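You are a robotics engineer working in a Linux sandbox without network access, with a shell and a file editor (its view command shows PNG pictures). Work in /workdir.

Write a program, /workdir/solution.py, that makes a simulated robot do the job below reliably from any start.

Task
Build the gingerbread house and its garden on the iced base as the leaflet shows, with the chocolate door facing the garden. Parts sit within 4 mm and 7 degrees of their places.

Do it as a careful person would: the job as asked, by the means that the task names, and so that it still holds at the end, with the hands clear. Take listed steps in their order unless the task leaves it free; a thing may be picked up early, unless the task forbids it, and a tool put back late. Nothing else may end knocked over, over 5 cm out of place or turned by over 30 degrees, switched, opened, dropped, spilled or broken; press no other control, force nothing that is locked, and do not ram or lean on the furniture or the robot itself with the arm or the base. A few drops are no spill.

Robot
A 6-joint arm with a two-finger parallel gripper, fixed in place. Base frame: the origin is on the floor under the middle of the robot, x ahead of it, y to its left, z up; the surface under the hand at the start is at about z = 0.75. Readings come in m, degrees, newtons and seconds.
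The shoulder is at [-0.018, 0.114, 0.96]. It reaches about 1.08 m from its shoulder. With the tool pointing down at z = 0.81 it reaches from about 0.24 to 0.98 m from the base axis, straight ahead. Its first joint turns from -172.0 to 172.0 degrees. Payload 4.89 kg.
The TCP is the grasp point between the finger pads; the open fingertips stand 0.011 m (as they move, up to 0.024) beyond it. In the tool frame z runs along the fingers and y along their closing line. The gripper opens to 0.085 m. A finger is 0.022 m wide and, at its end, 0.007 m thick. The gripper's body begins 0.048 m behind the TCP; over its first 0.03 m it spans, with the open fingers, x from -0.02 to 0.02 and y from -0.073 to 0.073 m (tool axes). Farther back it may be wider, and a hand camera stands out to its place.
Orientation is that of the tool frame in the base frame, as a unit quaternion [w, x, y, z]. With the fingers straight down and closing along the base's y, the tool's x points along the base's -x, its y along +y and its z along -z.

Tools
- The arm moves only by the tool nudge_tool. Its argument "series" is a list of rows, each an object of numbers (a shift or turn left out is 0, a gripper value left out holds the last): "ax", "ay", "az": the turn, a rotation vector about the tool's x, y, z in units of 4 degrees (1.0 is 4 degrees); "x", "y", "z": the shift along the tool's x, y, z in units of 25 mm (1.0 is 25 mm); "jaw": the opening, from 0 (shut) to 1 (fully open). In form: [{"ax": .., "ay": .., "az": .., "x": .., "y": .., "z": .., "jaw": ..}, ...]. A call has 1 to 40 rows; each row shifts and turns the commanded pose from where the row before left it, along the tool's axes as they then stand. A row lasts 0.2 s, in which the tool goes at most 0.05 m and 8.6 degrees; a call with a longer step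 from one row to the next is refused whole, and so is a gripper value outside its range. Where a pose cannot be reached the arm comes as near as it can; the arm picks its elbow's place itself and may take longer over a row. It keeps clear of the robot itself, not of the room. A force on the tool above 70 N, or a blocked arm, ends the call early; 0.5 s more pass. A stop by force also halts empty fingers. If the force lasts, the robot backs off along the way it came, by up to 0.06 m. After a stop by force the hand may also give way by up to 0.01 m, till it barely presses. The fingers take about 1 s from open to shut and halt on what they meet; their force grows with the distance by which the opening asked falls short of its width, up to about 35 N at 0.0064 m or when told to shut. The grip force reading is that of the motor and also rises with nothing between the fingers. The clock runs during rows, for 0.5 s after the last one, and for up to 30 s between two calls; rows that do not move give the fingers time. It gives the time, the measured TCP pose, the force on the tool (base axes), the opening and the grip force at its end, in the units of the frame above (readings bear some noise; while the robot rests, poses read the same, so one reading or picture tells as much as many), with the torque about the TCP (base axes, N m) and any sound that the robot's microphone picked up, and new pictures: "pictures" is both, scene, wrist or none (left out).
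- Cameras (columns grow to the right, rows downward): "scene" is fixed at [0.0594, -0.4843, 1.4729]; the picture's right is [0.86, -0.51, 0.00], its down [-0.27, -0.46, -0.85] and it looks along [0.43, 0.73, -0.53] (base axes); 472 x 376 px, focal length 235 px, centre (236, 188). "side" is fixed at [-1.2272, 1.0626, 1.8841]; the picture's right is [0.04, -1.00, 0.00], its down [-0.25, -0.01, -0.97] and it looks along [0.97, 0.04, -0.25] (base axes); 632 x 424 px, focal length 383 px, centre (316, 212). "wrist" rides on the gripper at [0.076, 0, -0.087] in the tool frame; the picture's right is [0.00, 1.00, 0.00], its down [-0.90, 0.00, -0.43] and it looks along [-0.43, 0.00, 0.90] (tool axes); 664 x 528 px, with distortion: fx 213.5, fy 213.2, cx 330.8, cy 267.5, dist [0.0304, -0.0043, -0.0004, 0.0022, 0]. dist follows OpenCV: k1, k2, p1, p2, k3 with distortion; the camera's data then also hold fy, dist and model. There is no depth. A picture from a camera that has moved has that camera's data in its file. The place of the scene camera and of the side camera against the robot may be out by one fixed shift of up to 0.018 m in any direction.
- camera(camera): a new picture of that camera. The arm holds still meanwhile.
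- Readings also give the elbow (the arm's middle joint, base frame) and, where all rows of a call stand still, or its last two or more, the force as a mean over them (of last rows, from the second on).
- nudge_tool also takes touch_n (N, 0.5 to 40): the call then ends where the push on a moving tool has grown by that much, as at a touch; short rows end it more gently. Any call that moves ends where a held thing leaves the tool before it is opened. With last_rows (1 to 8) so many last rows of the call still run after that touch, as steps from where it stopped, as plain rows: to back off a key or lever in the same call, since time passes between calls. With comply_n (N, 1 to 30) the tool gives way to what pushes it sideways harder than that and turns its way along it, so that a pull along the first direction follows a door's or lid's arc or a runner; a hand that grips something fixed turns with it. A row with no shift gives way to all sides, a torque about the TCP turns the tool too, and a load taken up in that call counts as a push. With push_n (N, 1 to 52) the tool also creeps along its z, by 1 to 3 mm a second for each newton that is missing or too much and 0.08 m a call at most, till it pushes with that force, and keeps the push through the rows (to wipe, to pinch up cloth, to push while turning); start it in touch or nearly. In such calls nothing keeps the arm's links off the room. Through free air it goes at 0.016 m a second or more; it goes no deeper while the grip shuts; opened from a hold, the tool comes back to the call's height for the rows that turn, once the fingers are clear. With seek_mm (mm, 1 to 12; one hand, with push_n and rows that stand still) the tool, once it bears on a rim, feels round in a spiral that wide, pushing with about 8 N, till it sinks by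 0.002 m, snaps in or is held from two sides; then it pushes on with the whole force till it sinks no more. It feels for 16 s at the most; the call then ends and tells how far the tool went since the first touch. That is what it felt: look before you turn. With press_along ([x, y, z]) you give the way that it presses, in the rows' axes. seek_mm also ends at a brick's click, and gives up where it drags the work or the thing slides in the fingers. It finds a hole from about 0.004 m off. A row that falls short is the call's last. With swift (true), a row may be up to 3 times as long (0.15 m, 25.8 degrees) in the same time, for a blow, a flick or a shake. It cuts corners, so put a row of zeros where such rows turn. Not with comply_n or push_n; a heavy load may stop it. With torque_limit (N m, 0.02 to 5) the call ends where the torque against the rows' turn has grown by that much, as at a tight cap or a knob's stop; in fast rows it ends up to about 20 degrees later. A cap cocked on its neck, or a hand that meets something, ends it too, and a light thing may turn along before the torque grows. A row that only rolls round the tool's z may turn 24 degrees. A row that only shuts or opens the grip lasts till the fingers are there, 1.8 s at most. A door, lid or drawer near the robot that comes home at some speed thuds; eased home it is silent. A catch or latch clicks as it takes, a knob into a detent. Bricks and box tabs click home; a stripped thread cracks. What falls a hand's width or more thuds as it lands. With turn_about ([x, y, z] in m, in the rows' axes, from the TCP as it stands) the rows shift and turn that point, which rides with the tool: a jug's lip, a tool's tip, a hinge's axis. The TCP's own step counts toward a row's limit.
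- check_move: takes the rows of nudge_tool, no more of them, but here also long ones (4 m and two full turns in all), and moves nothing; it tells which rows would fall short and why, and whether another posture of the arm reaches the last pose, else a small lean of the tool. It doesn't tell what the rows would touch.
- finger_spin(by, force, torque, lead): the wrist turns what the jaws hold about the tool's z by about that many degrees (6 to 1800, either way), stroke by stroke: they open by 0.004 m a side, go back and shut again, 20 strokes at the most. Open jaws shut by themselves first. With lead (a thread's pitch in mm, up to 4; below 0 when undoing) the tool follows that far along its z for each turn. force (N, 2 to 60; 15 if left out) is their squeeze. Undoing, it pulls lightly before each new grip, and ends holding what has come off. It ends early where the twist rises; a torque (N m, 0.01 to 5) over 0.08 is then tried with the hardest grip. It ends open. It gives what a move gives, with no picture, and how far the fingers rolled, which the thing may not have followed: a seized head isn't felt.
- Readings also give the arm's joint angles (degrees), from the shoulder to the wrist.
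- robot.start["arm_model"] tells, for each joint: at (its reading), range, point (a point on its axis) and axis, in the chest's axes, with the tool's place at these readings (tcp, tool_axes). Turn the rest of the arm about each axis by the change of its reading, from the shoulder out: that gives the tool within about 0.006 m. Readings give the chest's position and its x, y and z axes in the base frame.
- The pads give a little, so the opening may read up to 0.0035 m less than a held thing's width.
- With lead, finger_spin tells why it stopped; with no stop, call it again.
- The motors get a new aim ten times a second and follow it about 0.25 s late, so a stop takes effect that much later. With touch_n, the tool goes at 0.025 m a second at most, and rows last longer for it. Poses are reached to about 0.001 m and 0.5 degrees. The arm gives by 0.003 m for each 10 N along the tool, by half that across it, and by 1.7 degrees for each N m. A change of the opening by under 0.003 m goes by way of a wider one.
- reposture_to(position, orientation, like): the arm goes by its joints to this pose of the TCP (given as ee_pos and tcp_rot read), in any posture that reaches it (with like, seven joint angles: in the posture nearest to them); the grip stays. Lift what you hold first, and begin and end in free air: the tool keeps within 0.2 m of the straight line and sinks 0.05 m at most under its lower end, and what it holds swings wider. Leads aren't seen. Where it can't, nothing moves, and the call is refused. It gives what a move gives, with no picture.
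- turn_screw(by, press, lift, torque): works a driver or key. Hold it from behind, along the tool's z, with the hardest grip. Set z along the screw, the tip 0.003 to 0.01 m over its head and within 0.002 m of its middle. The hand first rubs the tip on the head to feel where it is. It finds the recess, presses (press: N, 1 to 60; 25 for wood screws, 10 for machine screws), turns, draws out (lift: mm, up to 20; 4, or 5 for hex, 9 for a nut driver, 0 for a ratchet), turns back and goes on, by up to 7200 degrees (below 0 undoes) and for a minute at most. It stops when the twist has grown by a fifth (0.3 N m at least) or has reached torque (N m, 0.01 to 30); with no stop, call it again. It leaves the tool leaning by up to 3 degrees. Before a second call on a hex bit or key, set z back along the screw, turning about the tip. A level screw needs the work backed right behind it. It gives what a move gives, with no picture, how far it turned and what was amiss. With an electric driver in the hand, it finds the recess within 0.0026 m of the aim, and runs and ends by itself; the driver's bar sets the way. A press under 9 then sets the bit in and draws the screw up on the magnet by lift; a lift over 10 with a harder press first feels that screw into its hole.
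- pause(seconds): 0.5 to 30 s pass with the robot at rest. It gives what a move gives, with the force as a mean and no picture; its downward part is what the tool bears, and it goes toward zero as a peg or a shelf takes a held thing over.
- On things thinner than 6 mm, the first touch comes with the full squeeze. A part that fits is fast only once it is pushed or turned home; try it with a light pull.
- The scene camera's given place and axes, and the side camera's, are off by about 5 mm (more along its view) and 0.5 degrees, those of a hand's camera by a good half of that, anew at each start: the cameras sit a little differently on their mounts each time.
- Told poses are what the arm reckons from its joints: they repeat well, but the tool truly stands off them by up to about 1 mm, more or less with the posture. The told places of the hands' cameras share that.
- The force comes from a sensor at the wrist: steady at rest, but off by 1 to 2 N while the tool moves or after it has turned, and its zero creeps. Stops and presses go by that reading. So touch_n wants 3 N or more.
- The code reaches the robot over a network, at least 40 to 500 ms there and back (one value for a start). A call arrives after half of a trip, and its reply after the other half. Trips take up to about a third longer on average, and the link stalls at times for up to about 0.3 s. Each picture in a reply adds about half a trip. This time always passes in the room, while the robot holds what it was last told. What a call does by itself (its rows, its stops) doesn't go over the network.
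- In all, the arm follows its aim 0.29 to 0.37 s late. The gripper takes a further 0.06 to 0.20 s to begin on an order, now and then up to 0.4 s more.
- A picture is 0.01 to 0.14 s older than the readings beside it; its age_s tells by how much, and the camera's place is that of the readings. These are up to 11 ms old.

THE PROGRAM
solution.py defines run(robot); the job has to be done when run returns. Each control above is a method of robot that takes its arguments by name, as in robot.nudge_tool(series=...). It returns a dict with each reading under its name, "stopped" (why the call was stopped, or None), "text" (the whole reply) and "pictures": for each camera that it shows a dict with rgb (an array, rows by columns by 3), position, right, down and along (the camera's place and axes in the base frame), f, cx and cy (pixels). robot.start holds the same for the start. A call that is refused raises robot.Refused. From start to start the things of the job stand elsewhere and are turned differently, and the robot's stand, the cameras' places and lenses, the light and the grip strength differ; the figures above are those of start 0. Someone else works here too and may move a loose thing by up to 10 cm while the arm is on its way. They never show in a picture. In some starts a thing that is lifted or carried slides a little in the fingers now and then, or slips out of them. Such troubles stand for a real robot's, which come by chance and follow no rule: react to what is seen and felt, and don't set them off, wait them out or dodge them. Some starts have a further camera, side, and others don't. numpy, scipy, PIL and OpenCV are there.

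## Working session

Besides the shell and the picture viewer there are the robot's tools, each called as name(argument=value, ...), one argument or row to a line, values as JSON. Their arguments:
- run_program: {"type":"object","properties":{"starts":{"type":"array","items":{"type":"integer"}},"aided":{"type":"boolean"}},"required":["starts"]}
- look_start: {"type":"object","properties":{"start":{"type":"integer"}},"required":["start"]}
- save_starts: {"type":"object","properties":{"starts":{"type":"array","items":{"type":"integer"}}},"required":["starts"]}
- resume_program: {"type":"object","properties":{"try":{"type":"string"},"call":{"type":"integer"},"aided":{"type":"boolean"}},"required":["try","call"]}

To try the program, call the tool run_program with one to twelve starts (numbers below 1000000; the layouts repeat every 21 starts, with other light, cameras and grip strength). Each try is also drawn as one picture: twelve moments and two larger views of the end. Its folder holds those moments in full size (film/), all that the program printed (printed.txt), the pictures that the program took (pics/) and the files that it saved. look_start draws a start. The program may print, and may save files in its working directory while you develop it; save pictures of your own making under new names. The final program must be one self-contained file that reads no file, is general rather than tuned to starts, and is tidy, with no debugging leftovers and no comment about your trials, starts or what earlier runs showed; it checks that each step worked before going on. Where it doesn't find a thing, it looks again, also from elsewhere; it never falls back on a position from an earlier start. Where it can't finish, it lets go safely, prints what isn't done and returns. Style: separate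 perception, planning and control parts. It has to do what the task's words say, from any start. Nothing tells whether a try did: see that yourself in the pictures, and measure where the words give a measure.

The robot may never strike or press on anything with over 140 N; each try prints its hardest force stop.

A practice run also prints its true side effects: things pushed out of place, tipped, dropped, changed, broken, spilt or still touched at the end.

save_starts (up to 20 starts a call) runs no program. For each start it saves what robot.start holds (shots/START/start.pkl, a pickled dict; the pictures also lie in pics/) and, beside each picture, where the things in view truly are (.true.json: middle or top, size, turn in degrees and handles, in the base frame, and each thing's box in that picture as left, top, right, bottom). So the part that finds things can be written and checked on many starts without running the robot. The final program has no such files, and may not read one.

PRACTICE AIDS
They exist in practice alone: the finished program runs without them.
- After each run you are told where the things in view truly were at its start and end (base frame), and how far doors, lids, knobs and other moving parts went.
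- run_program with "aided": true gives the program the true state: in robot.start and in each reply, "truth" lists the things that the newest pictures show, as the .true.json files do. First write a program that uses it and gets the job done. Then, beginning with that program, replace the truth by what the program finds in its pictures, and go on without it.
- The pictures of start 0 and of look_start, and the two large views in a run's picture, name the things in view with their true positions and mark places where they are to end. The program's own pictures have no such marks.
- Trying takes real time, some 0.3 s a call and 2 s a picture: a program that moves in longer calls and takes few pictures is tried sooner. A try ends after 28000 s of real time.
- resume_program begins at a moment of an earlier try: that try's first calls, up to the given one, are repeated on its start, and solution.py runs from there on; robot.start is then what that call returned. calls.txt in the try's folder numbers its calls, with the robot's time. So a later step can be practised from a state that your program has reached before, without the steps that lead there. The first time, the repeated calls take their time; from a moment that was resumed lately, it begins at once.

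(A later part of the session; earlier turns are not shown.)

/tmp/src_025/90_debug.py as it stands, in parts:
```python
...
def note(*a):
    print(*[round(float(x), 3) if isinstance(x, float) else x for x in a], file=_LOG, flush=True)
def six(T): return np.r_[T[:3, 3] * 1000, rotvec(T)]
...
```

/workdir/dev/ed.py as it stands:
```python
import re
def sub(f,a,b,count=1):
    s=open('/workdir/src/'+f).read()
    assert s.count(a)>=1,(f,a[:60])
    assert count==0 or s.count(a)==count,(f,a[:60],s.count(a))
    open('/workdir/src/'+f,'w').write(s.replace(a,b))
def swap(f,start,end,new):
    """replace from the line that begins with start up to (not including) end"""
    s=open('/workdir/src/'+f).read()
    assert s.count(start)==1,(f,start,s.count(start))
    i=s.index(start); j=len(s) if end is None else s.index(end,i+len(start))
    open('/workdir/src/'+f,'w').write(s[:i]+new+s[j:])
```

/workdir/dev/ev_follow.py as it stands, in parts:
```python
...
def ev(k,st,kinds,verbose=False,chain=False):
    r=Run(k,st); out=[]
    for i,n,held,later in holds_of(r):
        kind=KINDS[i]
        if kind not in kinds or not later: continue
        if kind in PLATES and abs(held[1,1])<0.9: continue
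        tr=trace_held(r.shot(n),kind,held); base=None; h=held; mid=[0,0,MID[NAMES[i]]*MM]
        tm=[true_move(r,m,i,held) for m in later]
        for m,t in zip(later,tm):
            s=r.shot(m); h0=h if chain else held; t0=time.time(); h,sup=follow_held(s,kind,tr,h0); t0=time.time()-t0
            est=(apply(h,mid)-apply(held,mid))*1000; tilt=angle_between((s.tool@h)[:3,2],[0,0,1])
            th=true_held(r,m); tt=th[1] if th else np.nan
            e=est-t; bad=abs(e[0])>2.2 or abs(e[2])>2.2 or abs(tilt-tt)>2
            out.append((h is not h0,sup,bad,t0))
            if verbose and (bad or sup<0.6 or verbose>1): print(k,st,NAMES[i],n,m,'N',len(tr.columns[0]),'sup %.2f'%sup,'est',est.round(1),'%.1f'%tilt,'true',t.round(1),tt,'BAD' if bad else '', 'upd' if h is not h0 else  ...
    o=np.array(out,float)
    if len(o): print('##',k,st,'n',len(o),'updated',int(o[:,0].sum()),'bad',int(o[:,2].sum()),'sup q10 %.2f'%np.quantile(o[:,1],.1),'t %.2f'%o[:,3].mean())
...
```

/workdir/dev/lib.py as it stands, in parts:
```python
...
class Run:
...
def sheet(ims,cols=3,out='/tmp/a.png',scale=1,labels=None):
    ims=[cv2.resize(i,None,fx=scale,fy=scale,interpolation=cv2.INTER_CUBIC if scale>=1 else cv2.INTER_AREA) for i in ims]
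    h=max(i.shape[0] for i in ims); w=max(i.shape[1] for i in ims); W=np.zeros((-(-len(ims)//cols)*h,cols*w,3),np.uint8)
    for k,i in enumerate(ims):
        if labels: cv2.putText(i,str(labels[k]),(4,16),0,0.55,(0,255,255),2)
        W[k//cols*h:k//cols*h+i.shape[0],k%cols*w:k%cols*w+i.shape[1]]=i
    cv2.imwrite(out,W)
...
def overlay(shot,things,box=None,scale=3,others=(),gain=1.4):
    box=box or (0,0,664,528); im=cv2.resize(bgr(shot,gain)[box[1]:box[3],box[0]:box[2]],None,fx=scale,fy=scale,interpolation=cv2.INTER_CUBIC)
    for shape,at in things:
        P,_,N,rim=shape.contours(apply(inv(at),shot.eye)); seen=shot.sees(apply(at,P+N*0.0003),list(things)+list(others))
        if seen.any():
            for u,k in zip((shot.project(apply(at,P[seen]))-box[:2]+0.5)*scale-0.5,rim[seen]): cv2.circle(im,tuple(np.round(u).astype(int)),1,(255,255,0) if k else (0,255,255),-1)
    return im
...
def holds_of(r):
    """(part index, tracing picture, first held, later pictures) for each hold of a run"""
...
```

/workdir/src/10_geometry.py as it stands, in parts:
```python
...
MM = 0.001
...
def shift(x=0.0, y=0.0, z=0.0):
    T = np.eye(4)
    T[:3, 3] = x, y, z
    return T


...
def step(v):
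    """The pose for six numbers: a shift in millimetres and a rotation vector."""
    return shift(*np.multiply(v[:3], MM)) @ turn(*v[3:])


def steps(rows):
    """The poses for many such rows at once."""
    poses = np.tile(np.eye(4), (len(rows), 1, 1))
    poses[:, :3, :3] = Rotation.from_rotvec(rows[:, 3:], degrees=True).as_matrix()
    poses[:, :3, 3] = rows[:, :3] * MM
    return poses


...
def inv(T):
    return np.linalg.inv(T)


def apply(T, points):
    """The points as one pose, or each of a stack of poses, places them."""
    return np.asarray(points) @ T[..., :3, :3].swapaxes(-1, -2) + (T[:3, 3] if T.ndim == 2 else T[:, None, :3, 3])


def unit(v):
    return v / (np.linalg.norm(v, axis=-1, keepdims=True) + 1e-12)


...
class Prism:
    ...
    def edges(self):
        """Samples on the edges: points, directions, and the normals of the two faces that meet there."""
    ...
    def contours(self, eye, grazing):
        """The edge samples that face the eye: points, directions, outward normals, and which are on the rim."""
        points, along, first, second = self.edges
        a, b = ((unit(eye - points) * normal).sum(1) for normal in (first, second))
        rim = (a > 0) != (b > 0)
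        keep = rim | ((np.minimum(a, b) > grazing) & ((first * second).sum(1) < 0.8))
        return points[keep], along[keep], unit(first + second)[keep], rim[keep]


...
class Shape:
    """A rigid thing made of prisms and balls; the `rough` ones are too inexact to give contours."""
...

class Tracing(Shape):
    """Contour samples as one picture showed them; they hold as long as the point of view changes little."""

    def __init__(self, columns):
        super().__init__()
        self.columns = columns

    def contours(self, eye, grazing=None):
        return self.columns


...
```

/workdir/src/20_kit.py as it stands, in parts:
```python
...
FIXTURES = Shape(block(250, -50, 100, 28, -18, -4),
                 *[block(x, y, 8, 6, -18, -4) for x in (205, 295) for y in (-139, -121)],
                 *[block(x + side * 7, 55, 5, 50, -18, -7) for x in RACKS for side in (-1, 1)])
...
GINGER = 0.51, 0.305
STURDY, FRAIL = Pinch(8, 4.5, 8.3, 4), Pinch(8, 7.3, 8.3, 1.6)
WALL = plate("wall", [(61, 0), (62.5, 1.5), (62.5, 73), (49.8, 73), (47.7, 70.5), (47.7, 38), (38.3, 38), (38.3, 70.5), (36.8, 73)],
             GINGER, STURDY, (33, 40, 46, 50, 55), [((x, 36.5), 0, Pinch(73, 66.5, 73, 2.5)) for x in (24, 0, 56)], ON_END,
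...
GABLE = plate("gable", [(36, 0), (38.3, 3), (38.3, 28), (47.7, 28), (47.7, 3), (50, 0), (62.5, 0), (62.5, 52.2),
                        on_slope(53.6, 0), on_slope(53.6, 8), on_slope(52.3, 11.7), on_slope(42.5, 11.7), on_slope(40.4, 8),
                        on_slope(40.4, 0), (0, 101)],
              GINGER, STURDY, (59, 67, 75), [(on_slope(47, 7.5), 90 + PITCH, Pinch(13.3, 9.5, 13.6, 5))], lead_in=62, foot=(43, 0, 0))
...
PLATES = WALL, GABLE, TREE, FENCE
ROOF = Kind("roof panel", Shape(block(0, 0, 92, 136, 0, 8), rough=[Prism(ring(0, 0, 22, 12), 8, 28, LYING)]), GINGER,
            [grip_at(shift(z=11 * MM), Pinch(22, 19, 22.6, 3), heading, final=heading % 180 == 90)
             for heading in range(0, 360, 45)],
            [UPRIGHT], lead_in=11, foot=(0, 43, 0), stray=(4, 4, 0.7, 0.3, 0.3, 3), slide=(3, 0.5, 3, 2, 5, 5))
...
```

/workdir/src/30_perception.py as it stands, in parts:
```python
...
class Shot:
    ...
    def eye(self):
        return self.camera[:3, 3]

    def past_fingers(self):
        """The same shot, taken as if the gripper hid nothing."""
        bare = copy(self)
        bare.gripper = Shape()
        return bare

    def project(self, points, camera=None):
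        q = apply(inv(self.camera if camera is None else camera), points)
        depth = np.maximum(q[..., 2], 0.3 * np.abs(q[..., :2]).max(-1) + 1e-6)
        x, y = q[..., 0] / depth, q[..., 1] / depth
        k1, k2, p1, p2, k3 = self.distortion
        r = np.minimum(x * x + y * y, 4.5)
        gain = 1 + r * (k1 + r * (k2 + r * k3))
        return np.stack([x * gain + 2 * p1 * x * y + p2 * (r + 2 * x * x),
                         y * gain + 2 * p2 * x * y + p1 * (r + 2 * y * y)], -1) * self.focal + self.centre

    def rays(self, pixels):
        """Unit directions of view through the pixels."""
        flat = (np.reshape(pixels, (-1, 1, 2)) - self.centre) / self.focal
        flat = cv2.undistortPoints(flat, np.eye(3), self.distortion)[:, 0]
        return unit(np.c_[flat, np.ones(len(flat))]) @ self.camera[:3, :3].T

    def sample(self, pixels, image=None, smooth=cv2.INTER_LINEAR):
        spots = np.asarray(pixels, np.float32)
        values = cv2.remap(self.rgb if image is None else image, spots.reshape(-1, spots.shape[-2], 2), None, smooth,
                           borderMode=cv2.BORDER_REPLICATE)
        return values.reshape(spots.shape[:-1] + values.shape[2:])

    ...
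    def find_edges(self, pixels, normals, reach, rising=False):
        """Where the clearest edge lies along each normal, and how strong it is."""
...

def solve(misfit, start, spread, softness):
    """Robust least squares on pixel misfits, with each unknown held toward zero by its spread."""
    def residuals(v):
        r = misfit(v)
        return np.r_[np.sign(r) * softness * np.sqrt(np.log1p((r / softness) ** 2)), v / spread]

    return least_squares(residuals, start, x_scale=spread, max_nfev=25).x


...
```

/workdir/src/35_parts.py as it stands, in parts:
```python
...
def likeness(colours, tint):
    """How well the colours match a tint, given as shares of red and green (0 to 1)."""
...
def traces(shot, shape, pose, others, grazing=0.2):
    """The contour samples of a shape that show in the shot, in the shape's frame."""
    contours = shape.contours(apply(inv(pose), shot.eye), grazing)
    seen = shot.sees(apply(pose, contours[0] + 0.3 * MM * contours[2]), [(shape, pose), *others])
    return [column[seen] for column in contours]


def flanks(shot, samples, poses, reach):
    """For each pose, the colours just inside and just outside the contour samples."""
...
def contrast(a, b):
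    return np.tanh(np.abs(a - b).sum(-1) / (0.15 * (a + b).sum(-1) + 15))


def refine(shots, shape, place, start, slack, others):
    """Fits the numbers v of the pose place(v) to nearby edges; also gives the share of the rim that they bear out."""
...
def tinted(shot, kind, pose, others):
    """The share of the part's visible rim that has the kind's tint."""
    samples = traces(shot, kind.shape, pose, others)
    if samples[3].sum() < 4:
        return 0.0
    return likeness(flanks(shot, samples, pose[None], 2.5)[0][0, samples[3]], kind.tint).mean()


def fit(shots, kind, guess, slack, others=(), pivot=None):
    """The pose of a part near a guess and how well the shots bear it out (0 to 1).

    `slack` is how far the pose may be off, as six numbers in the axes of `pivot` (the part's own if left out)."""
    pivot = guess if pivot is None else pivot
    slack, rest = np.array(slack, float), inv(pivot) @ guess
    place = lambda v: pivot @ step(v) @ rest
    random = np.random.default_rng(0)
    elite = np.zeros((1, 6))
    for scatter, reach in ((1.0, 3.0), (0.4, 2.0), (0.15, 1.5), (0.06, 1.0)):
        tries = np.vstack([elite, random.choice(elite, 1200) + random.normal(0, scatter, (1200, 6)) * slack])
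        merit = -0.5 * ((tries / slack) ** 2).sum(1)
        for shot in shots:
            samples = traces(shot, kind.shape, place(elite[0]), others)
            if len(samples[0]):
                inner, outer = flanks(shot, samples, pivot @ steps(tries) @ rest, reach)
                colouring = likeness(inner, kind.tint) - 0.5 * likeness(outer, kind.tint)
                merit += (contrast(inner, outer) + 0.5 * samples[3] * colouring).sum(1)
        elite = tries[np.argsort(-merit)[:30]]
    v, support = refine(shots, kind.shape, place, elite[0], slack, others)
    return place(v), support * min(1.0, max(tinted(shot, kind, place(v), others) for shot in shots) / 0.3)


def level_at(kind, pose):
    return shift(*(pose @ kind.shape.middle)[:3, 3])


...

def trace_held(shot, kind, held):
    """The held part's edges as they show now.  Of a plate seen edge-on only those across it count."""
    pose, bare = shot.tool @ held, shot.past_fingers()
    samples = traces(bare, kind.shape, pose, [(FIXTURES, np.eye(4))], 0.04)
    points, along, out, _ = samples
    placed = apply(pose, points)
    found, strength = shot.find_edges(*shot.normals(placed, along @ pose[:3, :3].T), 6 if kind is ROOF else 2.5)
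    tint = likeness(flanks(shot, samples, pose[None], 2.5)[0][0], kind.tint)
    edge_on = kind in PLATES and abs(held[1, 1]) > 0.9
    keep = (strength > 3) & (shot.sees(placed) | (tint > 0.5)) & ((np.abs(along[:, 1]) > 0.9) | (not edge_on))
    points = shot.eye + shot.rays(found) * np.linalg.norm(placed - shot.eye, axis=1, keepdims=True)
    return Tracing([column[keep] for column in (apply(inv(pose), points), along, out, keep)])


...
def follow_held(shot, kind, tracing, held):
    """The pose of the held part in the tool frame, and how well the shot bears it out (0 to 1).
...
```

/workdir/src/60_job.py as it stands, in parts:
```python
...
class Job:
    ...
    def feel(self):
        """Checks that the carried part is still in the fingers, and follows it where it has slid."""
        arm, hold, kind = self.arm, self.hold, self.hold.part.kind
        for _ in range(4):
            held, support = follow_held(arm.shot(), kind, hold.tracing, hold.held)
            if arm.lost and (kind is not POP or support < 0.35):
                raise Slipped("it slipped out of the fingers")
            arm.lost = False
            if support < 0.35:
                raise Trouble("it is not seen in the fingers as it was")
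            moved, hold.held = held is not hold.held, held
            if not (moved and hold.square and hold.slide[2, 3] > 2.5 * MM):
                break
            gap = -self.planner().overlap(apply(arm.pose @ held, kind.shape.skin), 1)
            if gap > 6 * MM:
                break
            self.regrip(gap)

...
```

View /tmp/a.png

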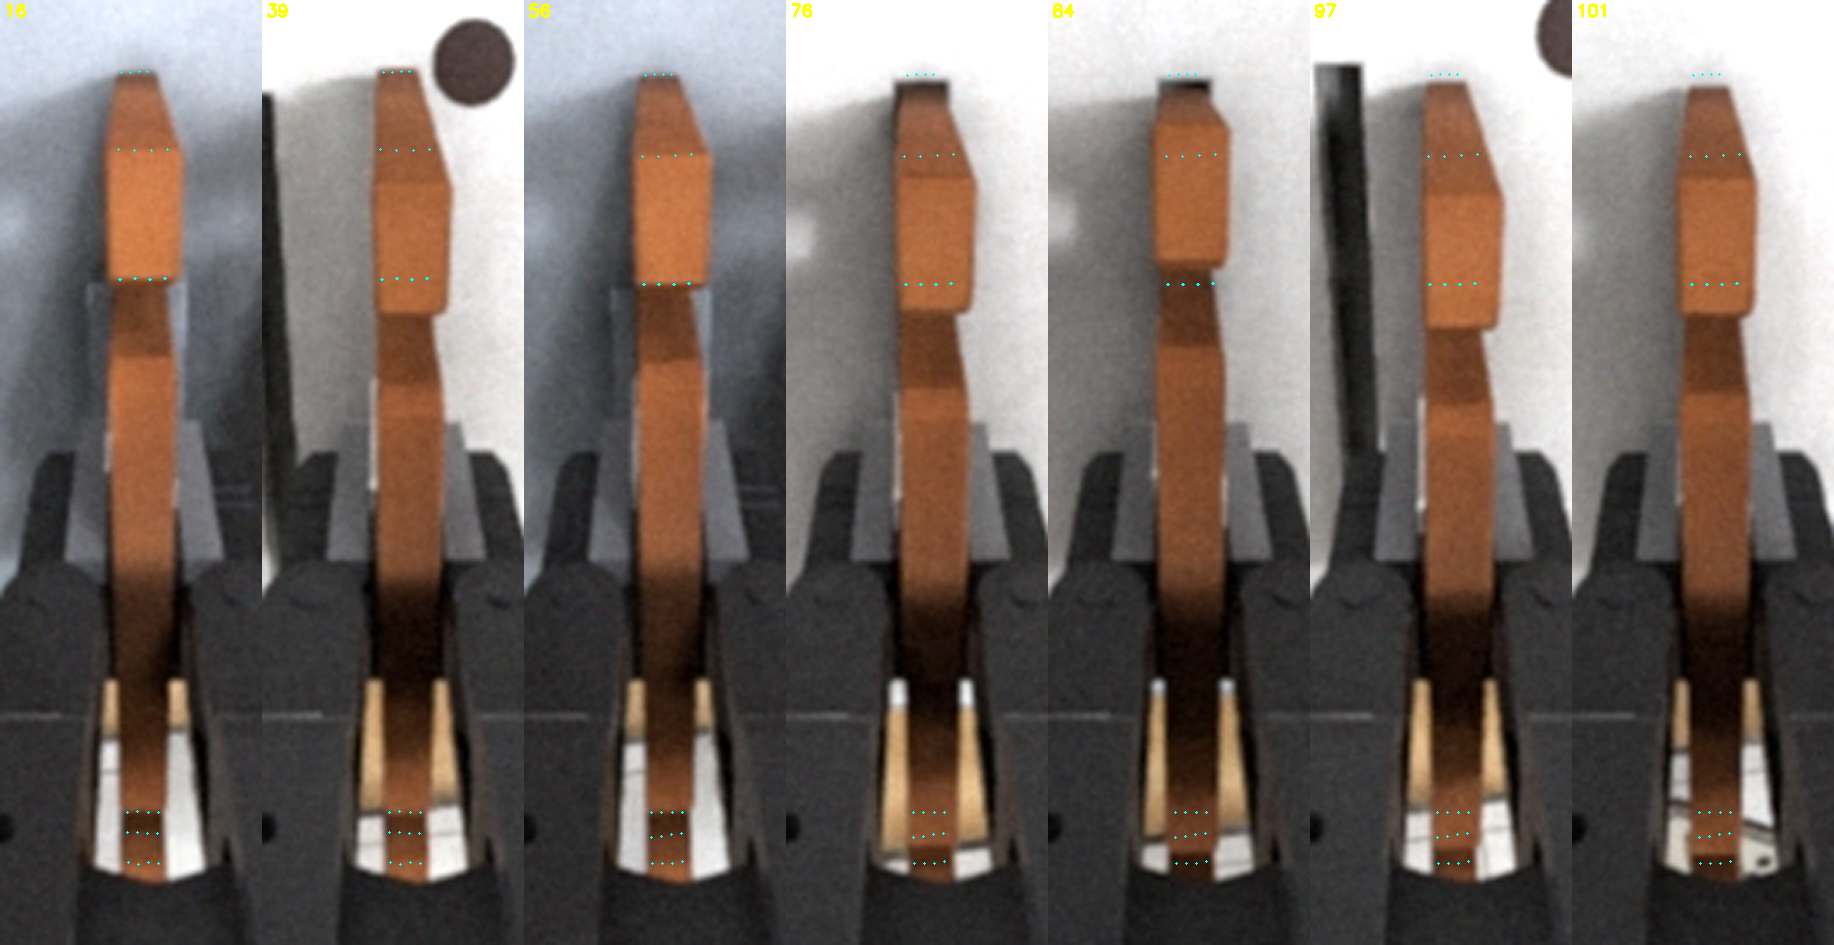

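```bash
cd /workdir/dev; cat > /tmp/t.py <<'E'
from ed import *
sub('20_kit.py','(49.8, 73), (47.7, 70.5), (47.7, 38), (38.3, 38), (38.3, 70.5), (36.8, 73)]','(49.8, 73), (47.7, 70.5), (47.7, 38), (38.3, 38), (38.3, 70.5), (36.6, 73)]')
g='10_geometry.py'
sub(g,'(first * second).sum(1) < 0.8)','(first * second).sum(1) < 0.85)')
swap(g,'class Tracing(Shape)','LYING =','')
f='35_parts.py'
swap(f,'def fit(shots','def level_at','''def fit(shots, kind, guess, slack, others=(), pivot=None):
    """The pose of a part near a guess and how well the shots bear it out (0 to 1).

    `slack` is how far the pose may be off, as six numbers in the axes of `pivot` (the part's own if left out)."""
    pivot = guess if pivot is None else pivot
    slack, rest = np.array(slack, float), inv(pivot) @ guess
    place = lambda v: pivot @ step(v) @ rest

    def merits(moves, reach):
        total = np.zeros(len(moves))
        for shot in shots:
            samples = traces(shot, kind.shape, pivot @ moves[0] @ rest, others)
            if len(samples[0]):
                inner, outer = flanks(shot, samples, pivot @ moves @ rest, reach)
                colouring = likeness(inner, kind.tint) - 0.5 * likeness(outer, kind.tint)
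                total += (contrast(inner, outer) + 0.5 * samples[3] * colouring).sum(1)
        return total

    v, support = refine(shots, kind.shape, place, hunt(merits, slack), slack, others)
    return place(v), support * min(1.0, max(tinted(shot, kind, place(v), others) for shot in shots) / 0.3)


''')
swap(f,'def trace_held(',None,'''class Tracing:
    """The edges of a held part as one shot shows them, and the step in the part's colour across each.

    Of a plate that is seen edge-on, only the edges across it count."""

    def __init__(self, shot, kind, held):
        self.kind, pose, shot = kind, shot.tool @ held, shot.in_tint(kind.tint)
        points, along, _, _ = traces(shot, kind.shape, pose, [(FIXTURES, np.eye(4))], 0.04)
        placed = apply(pose, points)
        found, strength = shot.find_edges(*shot.normals(placed, along @ pose[:3, :3].T), 6 if kind is ROOF else 2.5)
        edge_on = kind in PLATES and abs(held[1, 1]) > 0.9
        keep = (strength > 2) & ((np.abs(along[:, 1]) > 0.9) | (not edge_on))
        placed = shot.eye + shot.rays(found) * np.linalg.norm(placed - shot.eye, axis=1, keepdims=True)
        self.points, self.along = apply(inv(pose), placed[keep]), along[keep]
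        self.steps = self.measure(shot, pose[None], 1.5)[0]

    def measure(self, shot, poses, reach):
        placed = apply(poses, self.points)
        pixels, normals = shot.normals(placed, apply(poses, self.points + self.along) - placed)
        return (shot.sample(pixels + reach * normals) - shot.sample(pixels - reach * normals))[..., 0]

    def agreement(self, shot, poses, reach=1.5):
        """For each pose, how well the shot shows the same steps there (0 to about 1)."""
        weights = np.minimum(np.abs(self.steps), 20)
        return np.tanh(1.5 * self.measure(shot, poses, reach) / (self.steps + 1e-6)) @ weights / (0.9 * weights.sum() + 1e-6)

    def follow(self, shot, held):
        """The part's pose in the tool frame, and how well the shot bears it out.

        The simplest account is believed unless another is clearly better: the part has not moved; it has sunk;
        it has moved a little; it has moved much."""
        shot, pads, slide = shot.in_tint(self.kind.tint), shot.tool @ shift(z=12 * MM), np.array(self.kind.slide)
        pose = shot.tool @ held
        best = held, self.agreement(shot, pose[None])[0]
        for pivot, slack in ((shift(*pads[:3, 3]), np.array([0.1, 0.1, 10, 0.01, 0.01, 0.01])), (pads, slide), (pads, 3 * slide)):
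            if best[1] < 0.85:
                rest = inv(pivot) @ pose
                slid = pivot @ step(hunt(lambda moves, reach: 30 * self.agreement(shot, pivot @ moves @ rest, reach), slack, 5000)) @ rest
                support = self.agreement(shot, slid[None])[0]
                note("   follow", round(best[1], 2), six(inv(pads) @ slid @ inv(held) @ shift(z=12*MM)), round(support, 2))
                if support > best[1] + 0.15:
                    best = inv(shot.tool) @ slid, support
        return best
''')
p='30_perception.py'
swap(p,'    def past_fingers','    def project(self','''    def in_tint(self, tint):
        """The same shot, showing only how much of this tint there is.  Grey things such as the gripper vanish."""
        other = copy(self)
        hue = unit(np.array([*tint, 1 - sum(tint)], np.float32) - 1 / 3)
        other.rgb, other.gripper = cv2.GaussianBlur(self.rgb @ np.tile(hue, (3, 1)).T, (0, 0), 0.6), Shape()
        return other

''')
sub(p,'''def solve(misfit''','''def hunt(merits, slack, count=1200):
    """The six numbers, each within about its slack, for the move that scores best; by random tries that close in.

    merits(moves, reach) rates moves, the best so far first, by what lies `reach` pixels to either side of edges."""
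    random, elite = np.random.default_rng(0), np.zeros((1, 6))
    for scatter, reach in ((1.0, 3.0), (0.4, 2.0), (0.15, 1.5), (0.06, 1.0)):
        tries = np.vstack([elite, random.choice(elite, count) + random.normal(0, scatter, (count, 6)) * slack])
        elite = tries[np.argsort(0.5 * ((tries / slack) ** 2).sum(1) - merits(steps(tries), reach))[:30]]
    return elite[0]


def solve(misfit''')
j='60_job.py'
sub(j,'follow_held(arm.shot(), kind, hold.tracing, hold.held)','hold.tracing.follow(arm.shot(), hold.held)')
sub(j,'trace_held(shot, kind, held)','Tracing(shot, kind, held)')
E
python3 - < /tmp/t.py; sed -i 's/trace_held(/Tracing(/; s/follow_held(s,kind,tr,h0)/tr.follow(s,h0)/; s/tr.columns\[0\]/tr.points/' ev_follow.py; python3 ev_follow.py P 27/108 27/110 27/106 | cut -c1-130
```

```text
27 108 gable 65 68 N 25 sup 0.55 est [-5.90  0.00 -1.30] 8.4 true [-18.60   3.30   0.60] 10 BAD upd
27 108 gable 65 70 N 25 sup 0.55 est [-5.90  0.00 -1.30] 8.3 true [-17.80   2.60   1.10] 10 BAD 
27 108 gable 65 71 N 25 sup 0.55 est [-5.90  0.00 -1.30] 10.4 true [-18.60   3.20   0.50] 8 BAD 
27 108 gable 65 72 N 25 sup 0.56 est [-5.90  0.00 -1.30] 11.9 true [-18.70   2.20   0.30] 5 BAD 
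27 108 gable 65 73 N 25 sup 0.57 est [-5.90  0.00 -1.30] 12.4 true [-18.20   1.80   0.00] 5 BAD 
27 108 gable 65 74 N 25 sup 0.55 est [-5.90  0.00 -1.30] 13.2 true [-19.10   2.00   0.30] 6 BAD 
27 108 gable 65 75 N 25 sup 0.51 est [-5.90  0.00 -1.30] 13.5 true [-17.90   1.50   0.20] 6 BAD 
27 108 gable 65 76 N 25 sup 0.32 est [-5.90  0.00 -1.30] 13.9 true [-17.80   0.50   0.70] 8 BAD 
27 108 gable 65 77 N 25 sup 0.47 est [-26.50   0.00   2.40] 22.3 true [-18.10  -0.90   1.90] 10 BAD upd
27 108 gable 65 78 N 25 sup 0.91 est [-24.40   0.00   1.70] 3.8 true [-21.30   2.90  -5.00] 3 BAD upd
## 27 108 n 27 updated 3 bad 10 sup q10 0.53 t 0.23
27 110 gable 52 62 N 23 sup 0.57 est [-0.10 -0.00  1.50] 0.1 true [-0.80  1.10  2.40] 0  
27 110 gable 52 64 N 23 sup 0.86 est [-2.80 -0.00  4.10] 2.7 true [-2.60  1.30  1.60] 3 BAD upd
27 110 gable 52 65 N 23 sup 0.80 est [-2.80 -0.00  4.10] 2.7 true [-3.20  0.90  1.70] 4 BAD 
27 110 gable 52 66 N 23 sup 0.89 est [-4.60  0.00  4.90] 5.2 true [-3.90  1.20  1.40] 6 BAD upd
27 110 gable 52 67 N 23 sup 0.83 est [-4.60  0.00  4.90] 5.2 true [-4.90  1.80  0.70] 6 BAD 
27 110 gable 52 68 N 23 sup 0.89 est [-6.20  0.00  5.90] 7.1 true [-6.00  1.70  0.60] 8 BAD upd
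27 110 gable 52 69 N 23 sup 0.77 est [-6.20  0.00  5.90] 7.0 true [-6.10  1.50  0.70] 9 BAD 
27 110 gable 52 71 N 23 sup 0.83 est [-6.20  0.00  5.90] 6.4 true [-6.60  0.90  0.80] 8 BAD 
## 27 110 n 29 updated 5 bad 7 sup q10 0.80 t 0.16
27 106 wall 56 79 N 27 sup 0.75 est [-0.60 -0.00 -8.80] 1.3 true [-0.40  0.20 -3.70] 0 BAD upd
27 106 wall 56 80 N 27 sup 0.73 est [-0.60 -0.00 -8.80] 1.6 true [ 0.00 -0.40 -3.80] 0 BAD 
27 106 wall 56 89 N 27 sup 0.81 est [-0.60 -0.00 -8.70] 1.7 true [ 0.10  0.20 -4.60] 0 BAD upd
27 106 wall 56 90 N 27 sup 0.72 est [-0.60 -0.00 -8.70] 1.3 true [ 0.50  0.20 -4.70] 1 BAD 
27 106 wall 56 94 N 27 sup 0.72 est [-0.50  0.00 -9.50] 2.0 true [-0.70  0.50 -4.10] 3 BAD upd
27 106 wall 56 95 N 27 sup 0.73 est [-0.50  0.00 -9.50] 2.1 true [-0.80 -0.20 -4.60] 3 BAD 
27 106 wall 120 144 N 29 sup 0.67 est [-0.90 -0.00 -9.60] 3.0 true [-0.60 -0.30 -6.70] 4 BAD upd
27 106 wall 166 181 N 31 sup 0.68 est [15.00  0.00 -4.70] 3.1 true [ 8.50  0.10  1.30] 11 BAD upd
27 106 wall 166 200 N 31 sup 0.60 est [-1.10 -0.10 -2.40] 5.8 true [ 0.00 -0.30 -2.60] 6  upd
27 106 wall 166 201 N 31 sup 0.52 est [-1.10 -0.10 -2.40] 10.2 true [-0.30  0.00 -2.40] 10  
27 106 wall 166 202 N 31 sup 0.47 est [-1.30 -0.10 -2.50] 11.3 true [-0.40  0.20 -3.10] 11  upd
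27 106 wall 166 203 N 31 sup 0.40 est [-1.10 -0.10 -2.50] 12.4 true [-0.50 -0.30 -2.60] 12  upd
27 106 wall 166 204 N 31 sup 0.40 est [-1.10 -0.10 -2.50] 13.2 true [ 0.50 -0.40 -2.50] 13  
27 106 wall 166 205 N 31 sup 0.26 est [-0.50 -0.10 -0.30] 11.7 true [ 0.70 -0.10 -1.80] 12  upd
27 106 wall 166 206 N 31 sup 0.36 est [-0.50 -0.10 -0.30] 11.4 true [ 0.10  0.10 -1.60] 11  
27 106 wall 166 212 N 31 sup 0.40 est [12.70 -0.00  2.20] 1.3 true [13.50 -0.00  3.00] 1  upd
27 106 gable 285 290 N 24 sup 0.70 est [-1.00 -0.00 -6.70] 4.8 true [ 0.80  1.10 -0.10] 0 BAD upd
27 106 gable 285 291 N 24 sup 0.82 est [  2.40  -0.00 -10.30] 1.9 true [ 0.60  1.50 -0.50] 0 BAD upd
27 106 gable 285 292 N 24 sup 0.70 est [  2.40  -0.00 -10.30] 2.0 true [ 0.90  2.10  0.80] 0 BAD 
27 106 gable 285 293 N 24 sup 0.73 est [  2.40  -0.00 -10.30] 1.8 true [ 0.30  1.80  0.00] 0 BAD 
27 106 gable 285 294 N 24 sup 0.73 est [  2.40  -0.00 -10.30] 1.7 true [ 0.50  1.30  0.10] 0 BAD 
27 106 gable 285 295 N 24 sup 0.69 est [  2.40  -0.00 -10.30] 1.8 true [ 0.90  1.60 -0.30] 0 BAD 
27 106 gable 285 296 N 24 sup 0.67 est [  2.40  -0.00 -10.30] 1.8 true [ 0.90  1.40 -0.20] 0 BAD 
27 106 gable 285 297 N 24 sup 0.67 est [  2.40  -0.00 -10.30] 1.9 true [ 0.50  1.50 -0.20] 0 BAD 
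27 106 gable 285 298 N 24 sup 0.63 est [  2.40  -0.00 -10.30] 1.9 true [ 1.00  1.70  0.20] 0 BAD 
27 106 gable 285 299 N 24 sup 0.62 est [  2.40  -0.00 -10.30] 2.0 true [ 0.40  1.40  0.60] 0 BAD 
27 106 gable 285 301 N 24 sup 0.58 est [  2.40  -0.00 -10.30] 2.0 true [ 1.00  1.80  0.40] 0 BAD 
## 27 106 n 142 updated 35 bad 19 sup q10 0.69 t 0.26
```

```bash
cd /workdir/dev; cat > /tmp/t.py <<'E'
from lib import *
ims=[]; box=(300,150,365,440)
def draw(s,tr,pose):
    im=overlay(s,[],box,3,gain=1.7)
    for u,k in zip((s.project(apply(pose,tr.points))-box[:2]+0.5)*3-0.5,tr.steps): cv2.circle(im,tuple(np.round(u).astype(int)),1,(255,255,0) if abs(k)>8 else (0,255,0),-1)
    return im
L=[]
for st,n,ms in ((106,285,(288,290,293,297,301)),(108,65,(68,)),(110,52,(62,))):
    r=Run(27,st); H={n:(i,h) for i,n,h,l in holds_of(r)}
    i,h=H[n]; s=r.shot(n); tr=Tracing(s,GABLE,h); print(np.c_[tr.points*1000,tr.steps][::3].round().astype(int).tolist())
    ims.append(draw(s,tr,s.tool@h)); L.append(n)
    for m in ms:
        s=r.shot(m); ims.append(draw(s,tr,s.tool@h)); L.append(m); print(m,tr.measure(s.in_tint(GINGER),(s.tool@h)[None],1.5)[0][::3].round().astype(int))
sheet(ims,10,labels=L)
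E
python3 - < /tmp/t.py
```

```text
[[62, -2, 0, -26], [62, 2, 0, -23], [63, 1, 52, -12], [48, -1, 78, -12], [41, -2, 84, 10], [41, 2, 84, 8], [31, 1, 76, -8], [-32, -1, 76, -6]]
288 [-28 -22  -9  -9   7   7  -6  -5]
290 [  7  -3 -10 -10   7   7  -4  -3]
293 [-16 -12  -7 -10   7   6   0  -4]
297 [-21 -16  -3  -4   8   6  -3   4]
301 [-14 -11  -3  -3   7   4  -2   4]
[[63, -2, 0, -31], [63, 2, 0, -29], [63, 1, 52, -13], [48, -1, 78, -10], [41, -2, 84, 12], [41, 2, 84, 10], [31, 1, 77, -10], [0, 1, 101, 6], [-41, 2, 84, 6]]
68 [ 0  0  0 -4  1  0  2 -1 -1]
[[62, -2, 0, -29], [62, 2, 0, -30], [62, 1, 52, -17], [48, -1, 78, -12], [41, -2, 84, 13], [40, 2, 84, 9], [31, 1, 77, -8], [0, 2, 101, 6]]
62 [  4 -11  -9 -10   6   6  -3   6]
```

View /tmp/a.png

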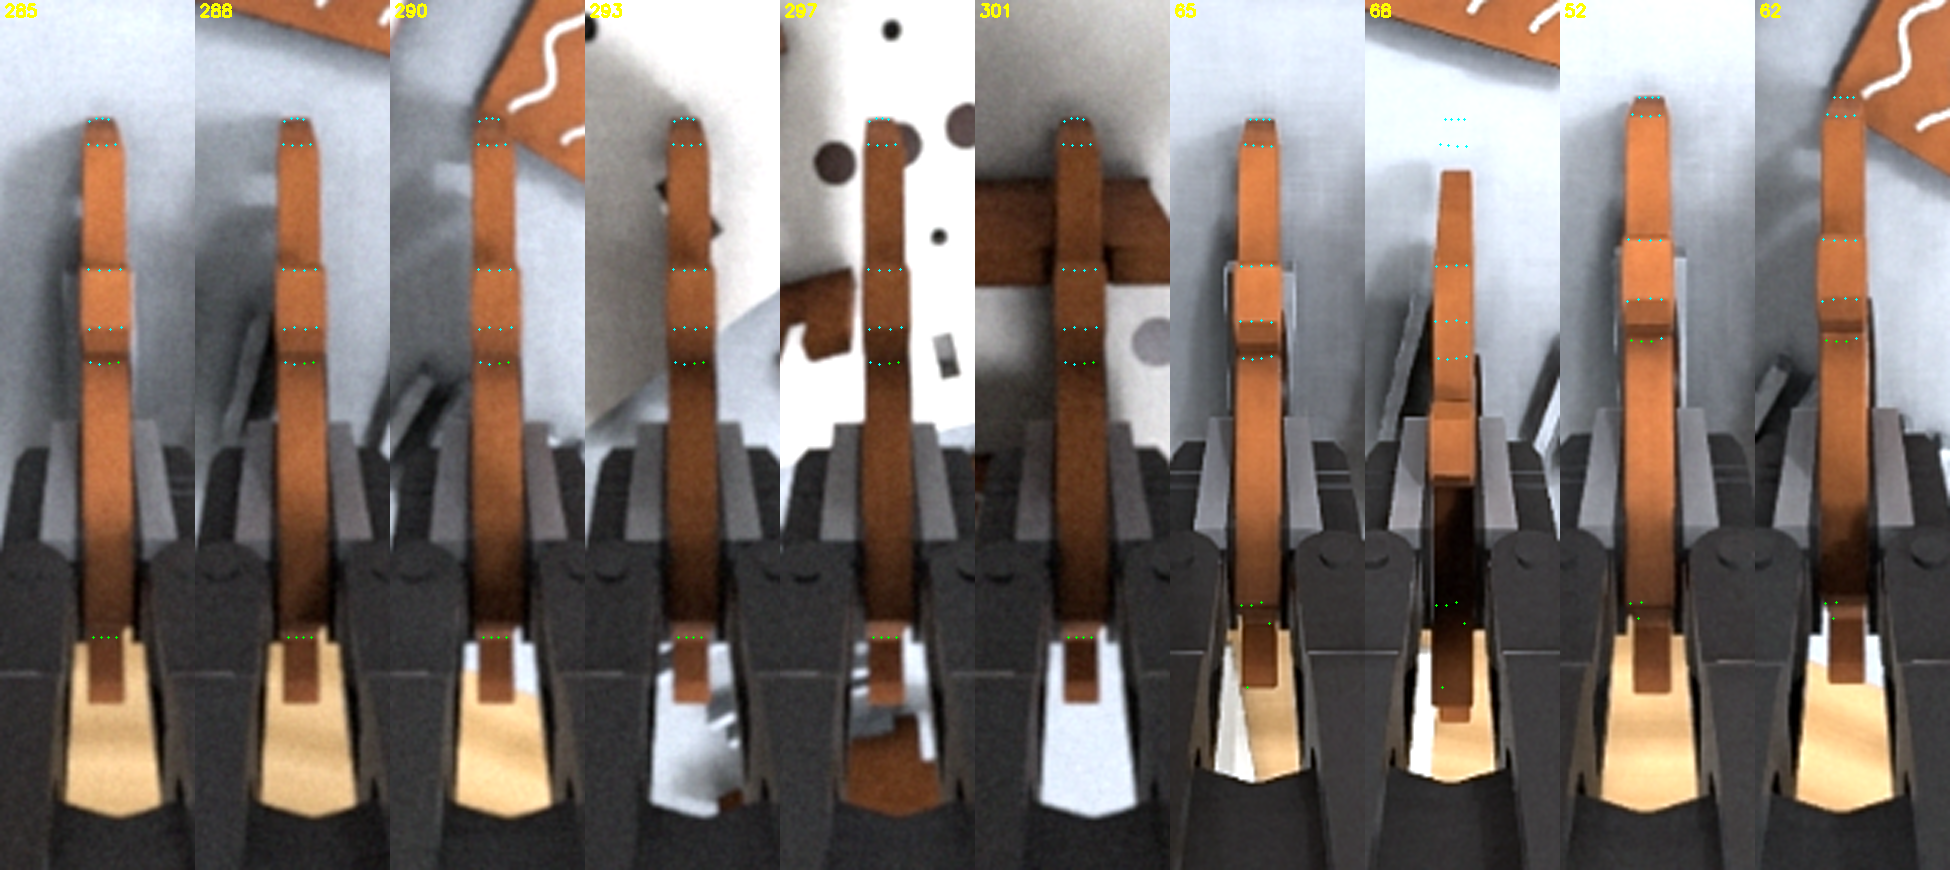

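```bash
cd /workdir/dev; cat > /tmp/t.py <<'E'
from ed import *
f='35_parts.py'
swap(f,'class Tracing:',None,'''class Tracing:
    """The edges of a held part as one shot shows them.  Of a plate that is seen edge-on, only those across it count."""

    def __init__(self, shot, kind, held):
        self.kind, pose = kind, shot.tool @ held
        points, along, _, _ = traces(shot.past_fingers(), kind.shape, pose, [(FIXTURES, np.eye(4))], 0.02)
        placed = apply(pose, points)
        found, strength = shot.find_edges(*shot.normals(placed, along @ pose[:3, :3].T), 6 if kind is ROOF else 2.5)
        placed = shot.eye + shot.rays(found) * np.linalg.norm(placed - shot.eye, axis=1, keepdims=True)
        self.points, self.along = apply(inv(pose), placed), along
        first, second = likeness(self.flanks(shot, pose[None], 2.5)[:, 0], kind.tint)
        edge_on = kind in PLATES and abs(held[1, 1]) > 0.9
        keep = (strength > 2) & (np.maximum(first, second) > 0.6) & ((np.abs(along[:, 1]) > 0.9) | (not edge_on))
        self.points, self.along = self.points[keep], (along * np.where(first >= second, 1, -1)[:, None])[keep]
        self.inner = np.minimum(first, second)[keep] > 0.6        # whether the part shows on both sides
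        self.learn_shading(shot, pose)

    def pixels(self, shot, poses):
        placed = apply(poses, self.points)
        return shot.normals(placed, apply(poses, self.points + self.along) - placed)

    def flanks(self, shot, poses, reach):
        pixels, normals = self.pixels(shot, poses)
        return shot.sample([pixels + reach * normals, pixels - reach * normals])

    def learn_shading(self, shot, pose):
        first, second = np.log(self.flanks(shot, pose[None], 1.5)[:, 0] + 8).mean(-1)
        self.shading = np.tanh((first - second) / 0.05)

    def agreement(self, shot, poses, reach=1.5):
        """For each pose, how well the shot shows the edges there (0 to 1)."""
        first, second = np.log(self.flanks(shot, poses, reach) + 8)
        on, off = likeness(self.flanks(shot, poses, reach + 1), self.kind.tint)
        inner = np.tanh((first - second).mean(-1) / 0.07) * self.shading * off
        outer = np.tanh(np.linalg.norm(first - second, axis=-1) / 0.35) * (1 - off / 2)
        return (on * np.where(self.inner, inner, outer)).sum(1) / (np.where(self.inner, self.shading ** 2, 1).sum() + 1e-6)

    def search(self, shot, pose, pivot, slack):
        """The pose near the given one that agrees best; `slack` is in the axes of `pivot`."""
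        rest = inv(pivot) @ pose
        v = hunt(lambda moves, reach: 30 * self.agreement(shot, pivot @ moves @ rest, reach), slack, 4000)
        pixels, normals = self.pixels(shot, pivot @ step(v) @ rest)
        found, strength = shot.find_edges(pixels, normals, 2)
        misfit = lambda v: ((self.pixels(shot, pivot @ step(v) @ rest)[0] - found) * normals).sum(1)[strength > 2]
        return pivot @ step(solve(misfit, v, slack, 0.5)) @ rest

    def follow(self, shot, held):
        """The part's pose in the tool frame, and how well the shot bears it out.

        The simplest account is believed unless another is clearly better: the part has not moved; it has sunk;
        it has moved a little; it has moved much."""
        pads, slide, pose = shot.tool @ shift(z=12 * MM), np.array(self.kind.slide), shot.tool @ held
        best = held, self.agreement(shot, pose[None])[0]
        for pivot, slack in ((shift(*pads[:3, 3]), np.array([0.1, 0.1, 10, 0.01, 0.01, 0.01])), (pads, slide), (pads, 3 * slide)):
            if best[1] < 0.7:
                slid = self.search(shot, pose, pivot, slack)
                support = self.agreement(shot, slid[None])[0]
                note("   follow", round(best[1], 2), six(inv(pads) @ slid @ inv(held) @ shift(z=12*MM)), round(support, 2))
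                if support > best[1] + 0.2:
                    best = inv(shot.tool) @ slid, support
        if best[1] > 0.5:
            self.learn_shading(shot, shot.tool @ best[0])
        return best
''')
p='30_perception.py'
swap(p,'    def in_tint','    def project(self','''    def past_fingers(self):
        """The same shot, taken as if the gripper hid nothing."""
        bare = copy(self)
        bare.gripper = Shape()
        return bare

''')
E
python3 - < /tmp/t.py; python3 ev_follow.py P 27/108 27/110 27/106 | cut -c1-130
```

```text
27 108 gable 65 68 N 32 sup 0.37 est [-3.60  0.00 16.70] 14.4 true [-18.60   3.30   0.60] 10 BAD upd
27 108 gable 65 70 N 32 sup 0.40 est [-3.60  0.00 16.70] 14.2 true [-17.80   2.60   1.10] 10 BAD 
27 108 gable 65 71 N 32 sup 0.39 est [-3.60  0.00 16.70] 16.3 true [-18.60   3.20   0.50] 8 BAD 
27 108 gable 65 72 N 32 sup 0.43 est [-3.60  0.00 16.70] 17.9 true [-18.70   2.20   0.30] 5 BAD 
27 108 gable 65 73 N 32 sup 0.41 est [-3.60  0.00 16.70] 18.3 true [-18.20   1.80   0.00] 5 BAD 
27 108 gable 65 74 N 32 sup 0.38 est [-3.60  0.00 16.70] 19.1 true [-19.10   2.00   0.30] 6 BAD 
27 108 gable 65 75 N 32 sup 0.27 est [-3.60  0.00 16.70] 19.4 true [-17.90   1.50   0.20] 6 BAD 
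27 108 gable 65 76 N 32 sup 0.20 est [-3.60  0.00 16.70] 19.8 true [-17.80   0.50   0.70] 8 BAD 
27 108 gable 65 77 N 32 sup 0.16 est [-3.60  0.00 16.70] 19.7 true [-18.10  -0.90   1.90] 10 BAD 
27 108 gable 65 78 N 32 sup 0.87 est [-22.80   0.00  -2.50] 3.1 true [-21.30   2.90  -5.00] 3 BAD upd
## 27 108 n 27 updated 2 bad 10 sup q10 0.33 t 0.47
27 110 gable 52 64 N 32 sup 0.66 est [-0.00  0.00 -0.40] 0.5 true [-2.60  1.30  1.60] 3 BAD upd
## 27 110 n 29 updated 6 bad 1 sup q10 0.73 t 0.18
27 106 wall 56 84 N 30 sup 0.41 est [-1.60  0.10 10.70] 0.8 true [ 0.80 -0.70 -4.40] 5 BAD upd
27 106 wall 120 138 N 30 sup 0.97 est [-1.50 -0.00  0.20] 3.0 true [ 0.70 -0.10  0.00] 3 BAD upd
27 106 wall 120 143 N 30 sup 0.78 est [11.00 -0.00 -5.50] 12.7 true [-0.20  0.10 -6.10] 1 BAD upd
27 106 wall 120 144 N 30 sup 0.69 est [10.40 -0.00 -7.60] 14.3 true [-0.60 -0.30 -6.70] 4 BAD upd
27 106 wall 120 146 N 30 sup 0.92 est [ 8.40 -0.00 -5.80] 10.2 true [ 0.30  0.30 -7.00] 0 BAD upd
27 106 wall 120 147 N 30 sup 0.78 est [ 8.40 -0.00 -5.80] 10.3 true [ 0.00  0.30 -7.20] 0 BAD 
27 106 wall 120 148 N 30 sup 0.88 est [ 8.40 -0.00 -5.80] 10.3 true [-0.10 -0.10 -7.10] 0 BAD 
27 106 wall 120 149 N 30 sup 0.77 est [ 8.40 -0.00 -5.80] 10.3 true [-0.10 -0.40 -8.20] 1 BAD 
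27 106 wall 120 150 N 30 sup 0.73 est [ 8.40 -0.00 -5.80] 10.3 true [ 0.40  0.10 -7.50] 1 BAD 
27 106 wall 120 151 N 30 sup 0.84 est [ 8.40 -0.00 -5.80] 10.1 true [ 0.30 -0.30 -7.70] 0 BAD 
27 106 wall 120 152 N 30 sup 0.91 est [ 8.40 -0.00 -5.80] 10.1 true [-0.20  0.30 -7.80] 0 BAD 
27 106 wall 166 180 N 29 sup 0.83 est [ 6.30 -0.00  1.50] 1.3 true [ 9.30 -0.20 -0.10] 0 BAD upd
27 106 wall 166 200 N 29 sup 0.58 est [-0.60 -0.00 -2.40] 5.5 true [ 0.00 -0.30 -2.60] 6  upd
27 106 wall 166 205 N 29 sup 0.60 est [13.50 -0.00 11.00] 5.7 true [ 0.70 -0.10 -1.80] 12 BAD upd
27 106 wall 166 206 N 29 sup 0.56 est [13.50 -0.00 11.00] 5.4 true [ 0.10  0.10 -1.60] 11 BAD 
27 106 wall 166 212 N 29 sup 0.41 est [18.10 -0.10 18.10] 5.3 true [13.50 -0.00  3.00] 1 BAD upd
27 106 wall 166 213 N 29 sup 0.53 est [18.10 -0.10 18.10] 8.7 true [12.20 -0.60  5.90] 0 BAD 
27 106 wall 166 214 N 29 sup 0.74 est [17.10 -0.10 19.40] 8.3 true [ 10.50   0.20   6.30] 0 BAD upd
## 27 106 n 142 updated 31 bad 17 sup q10 0.70 t 0.22
```

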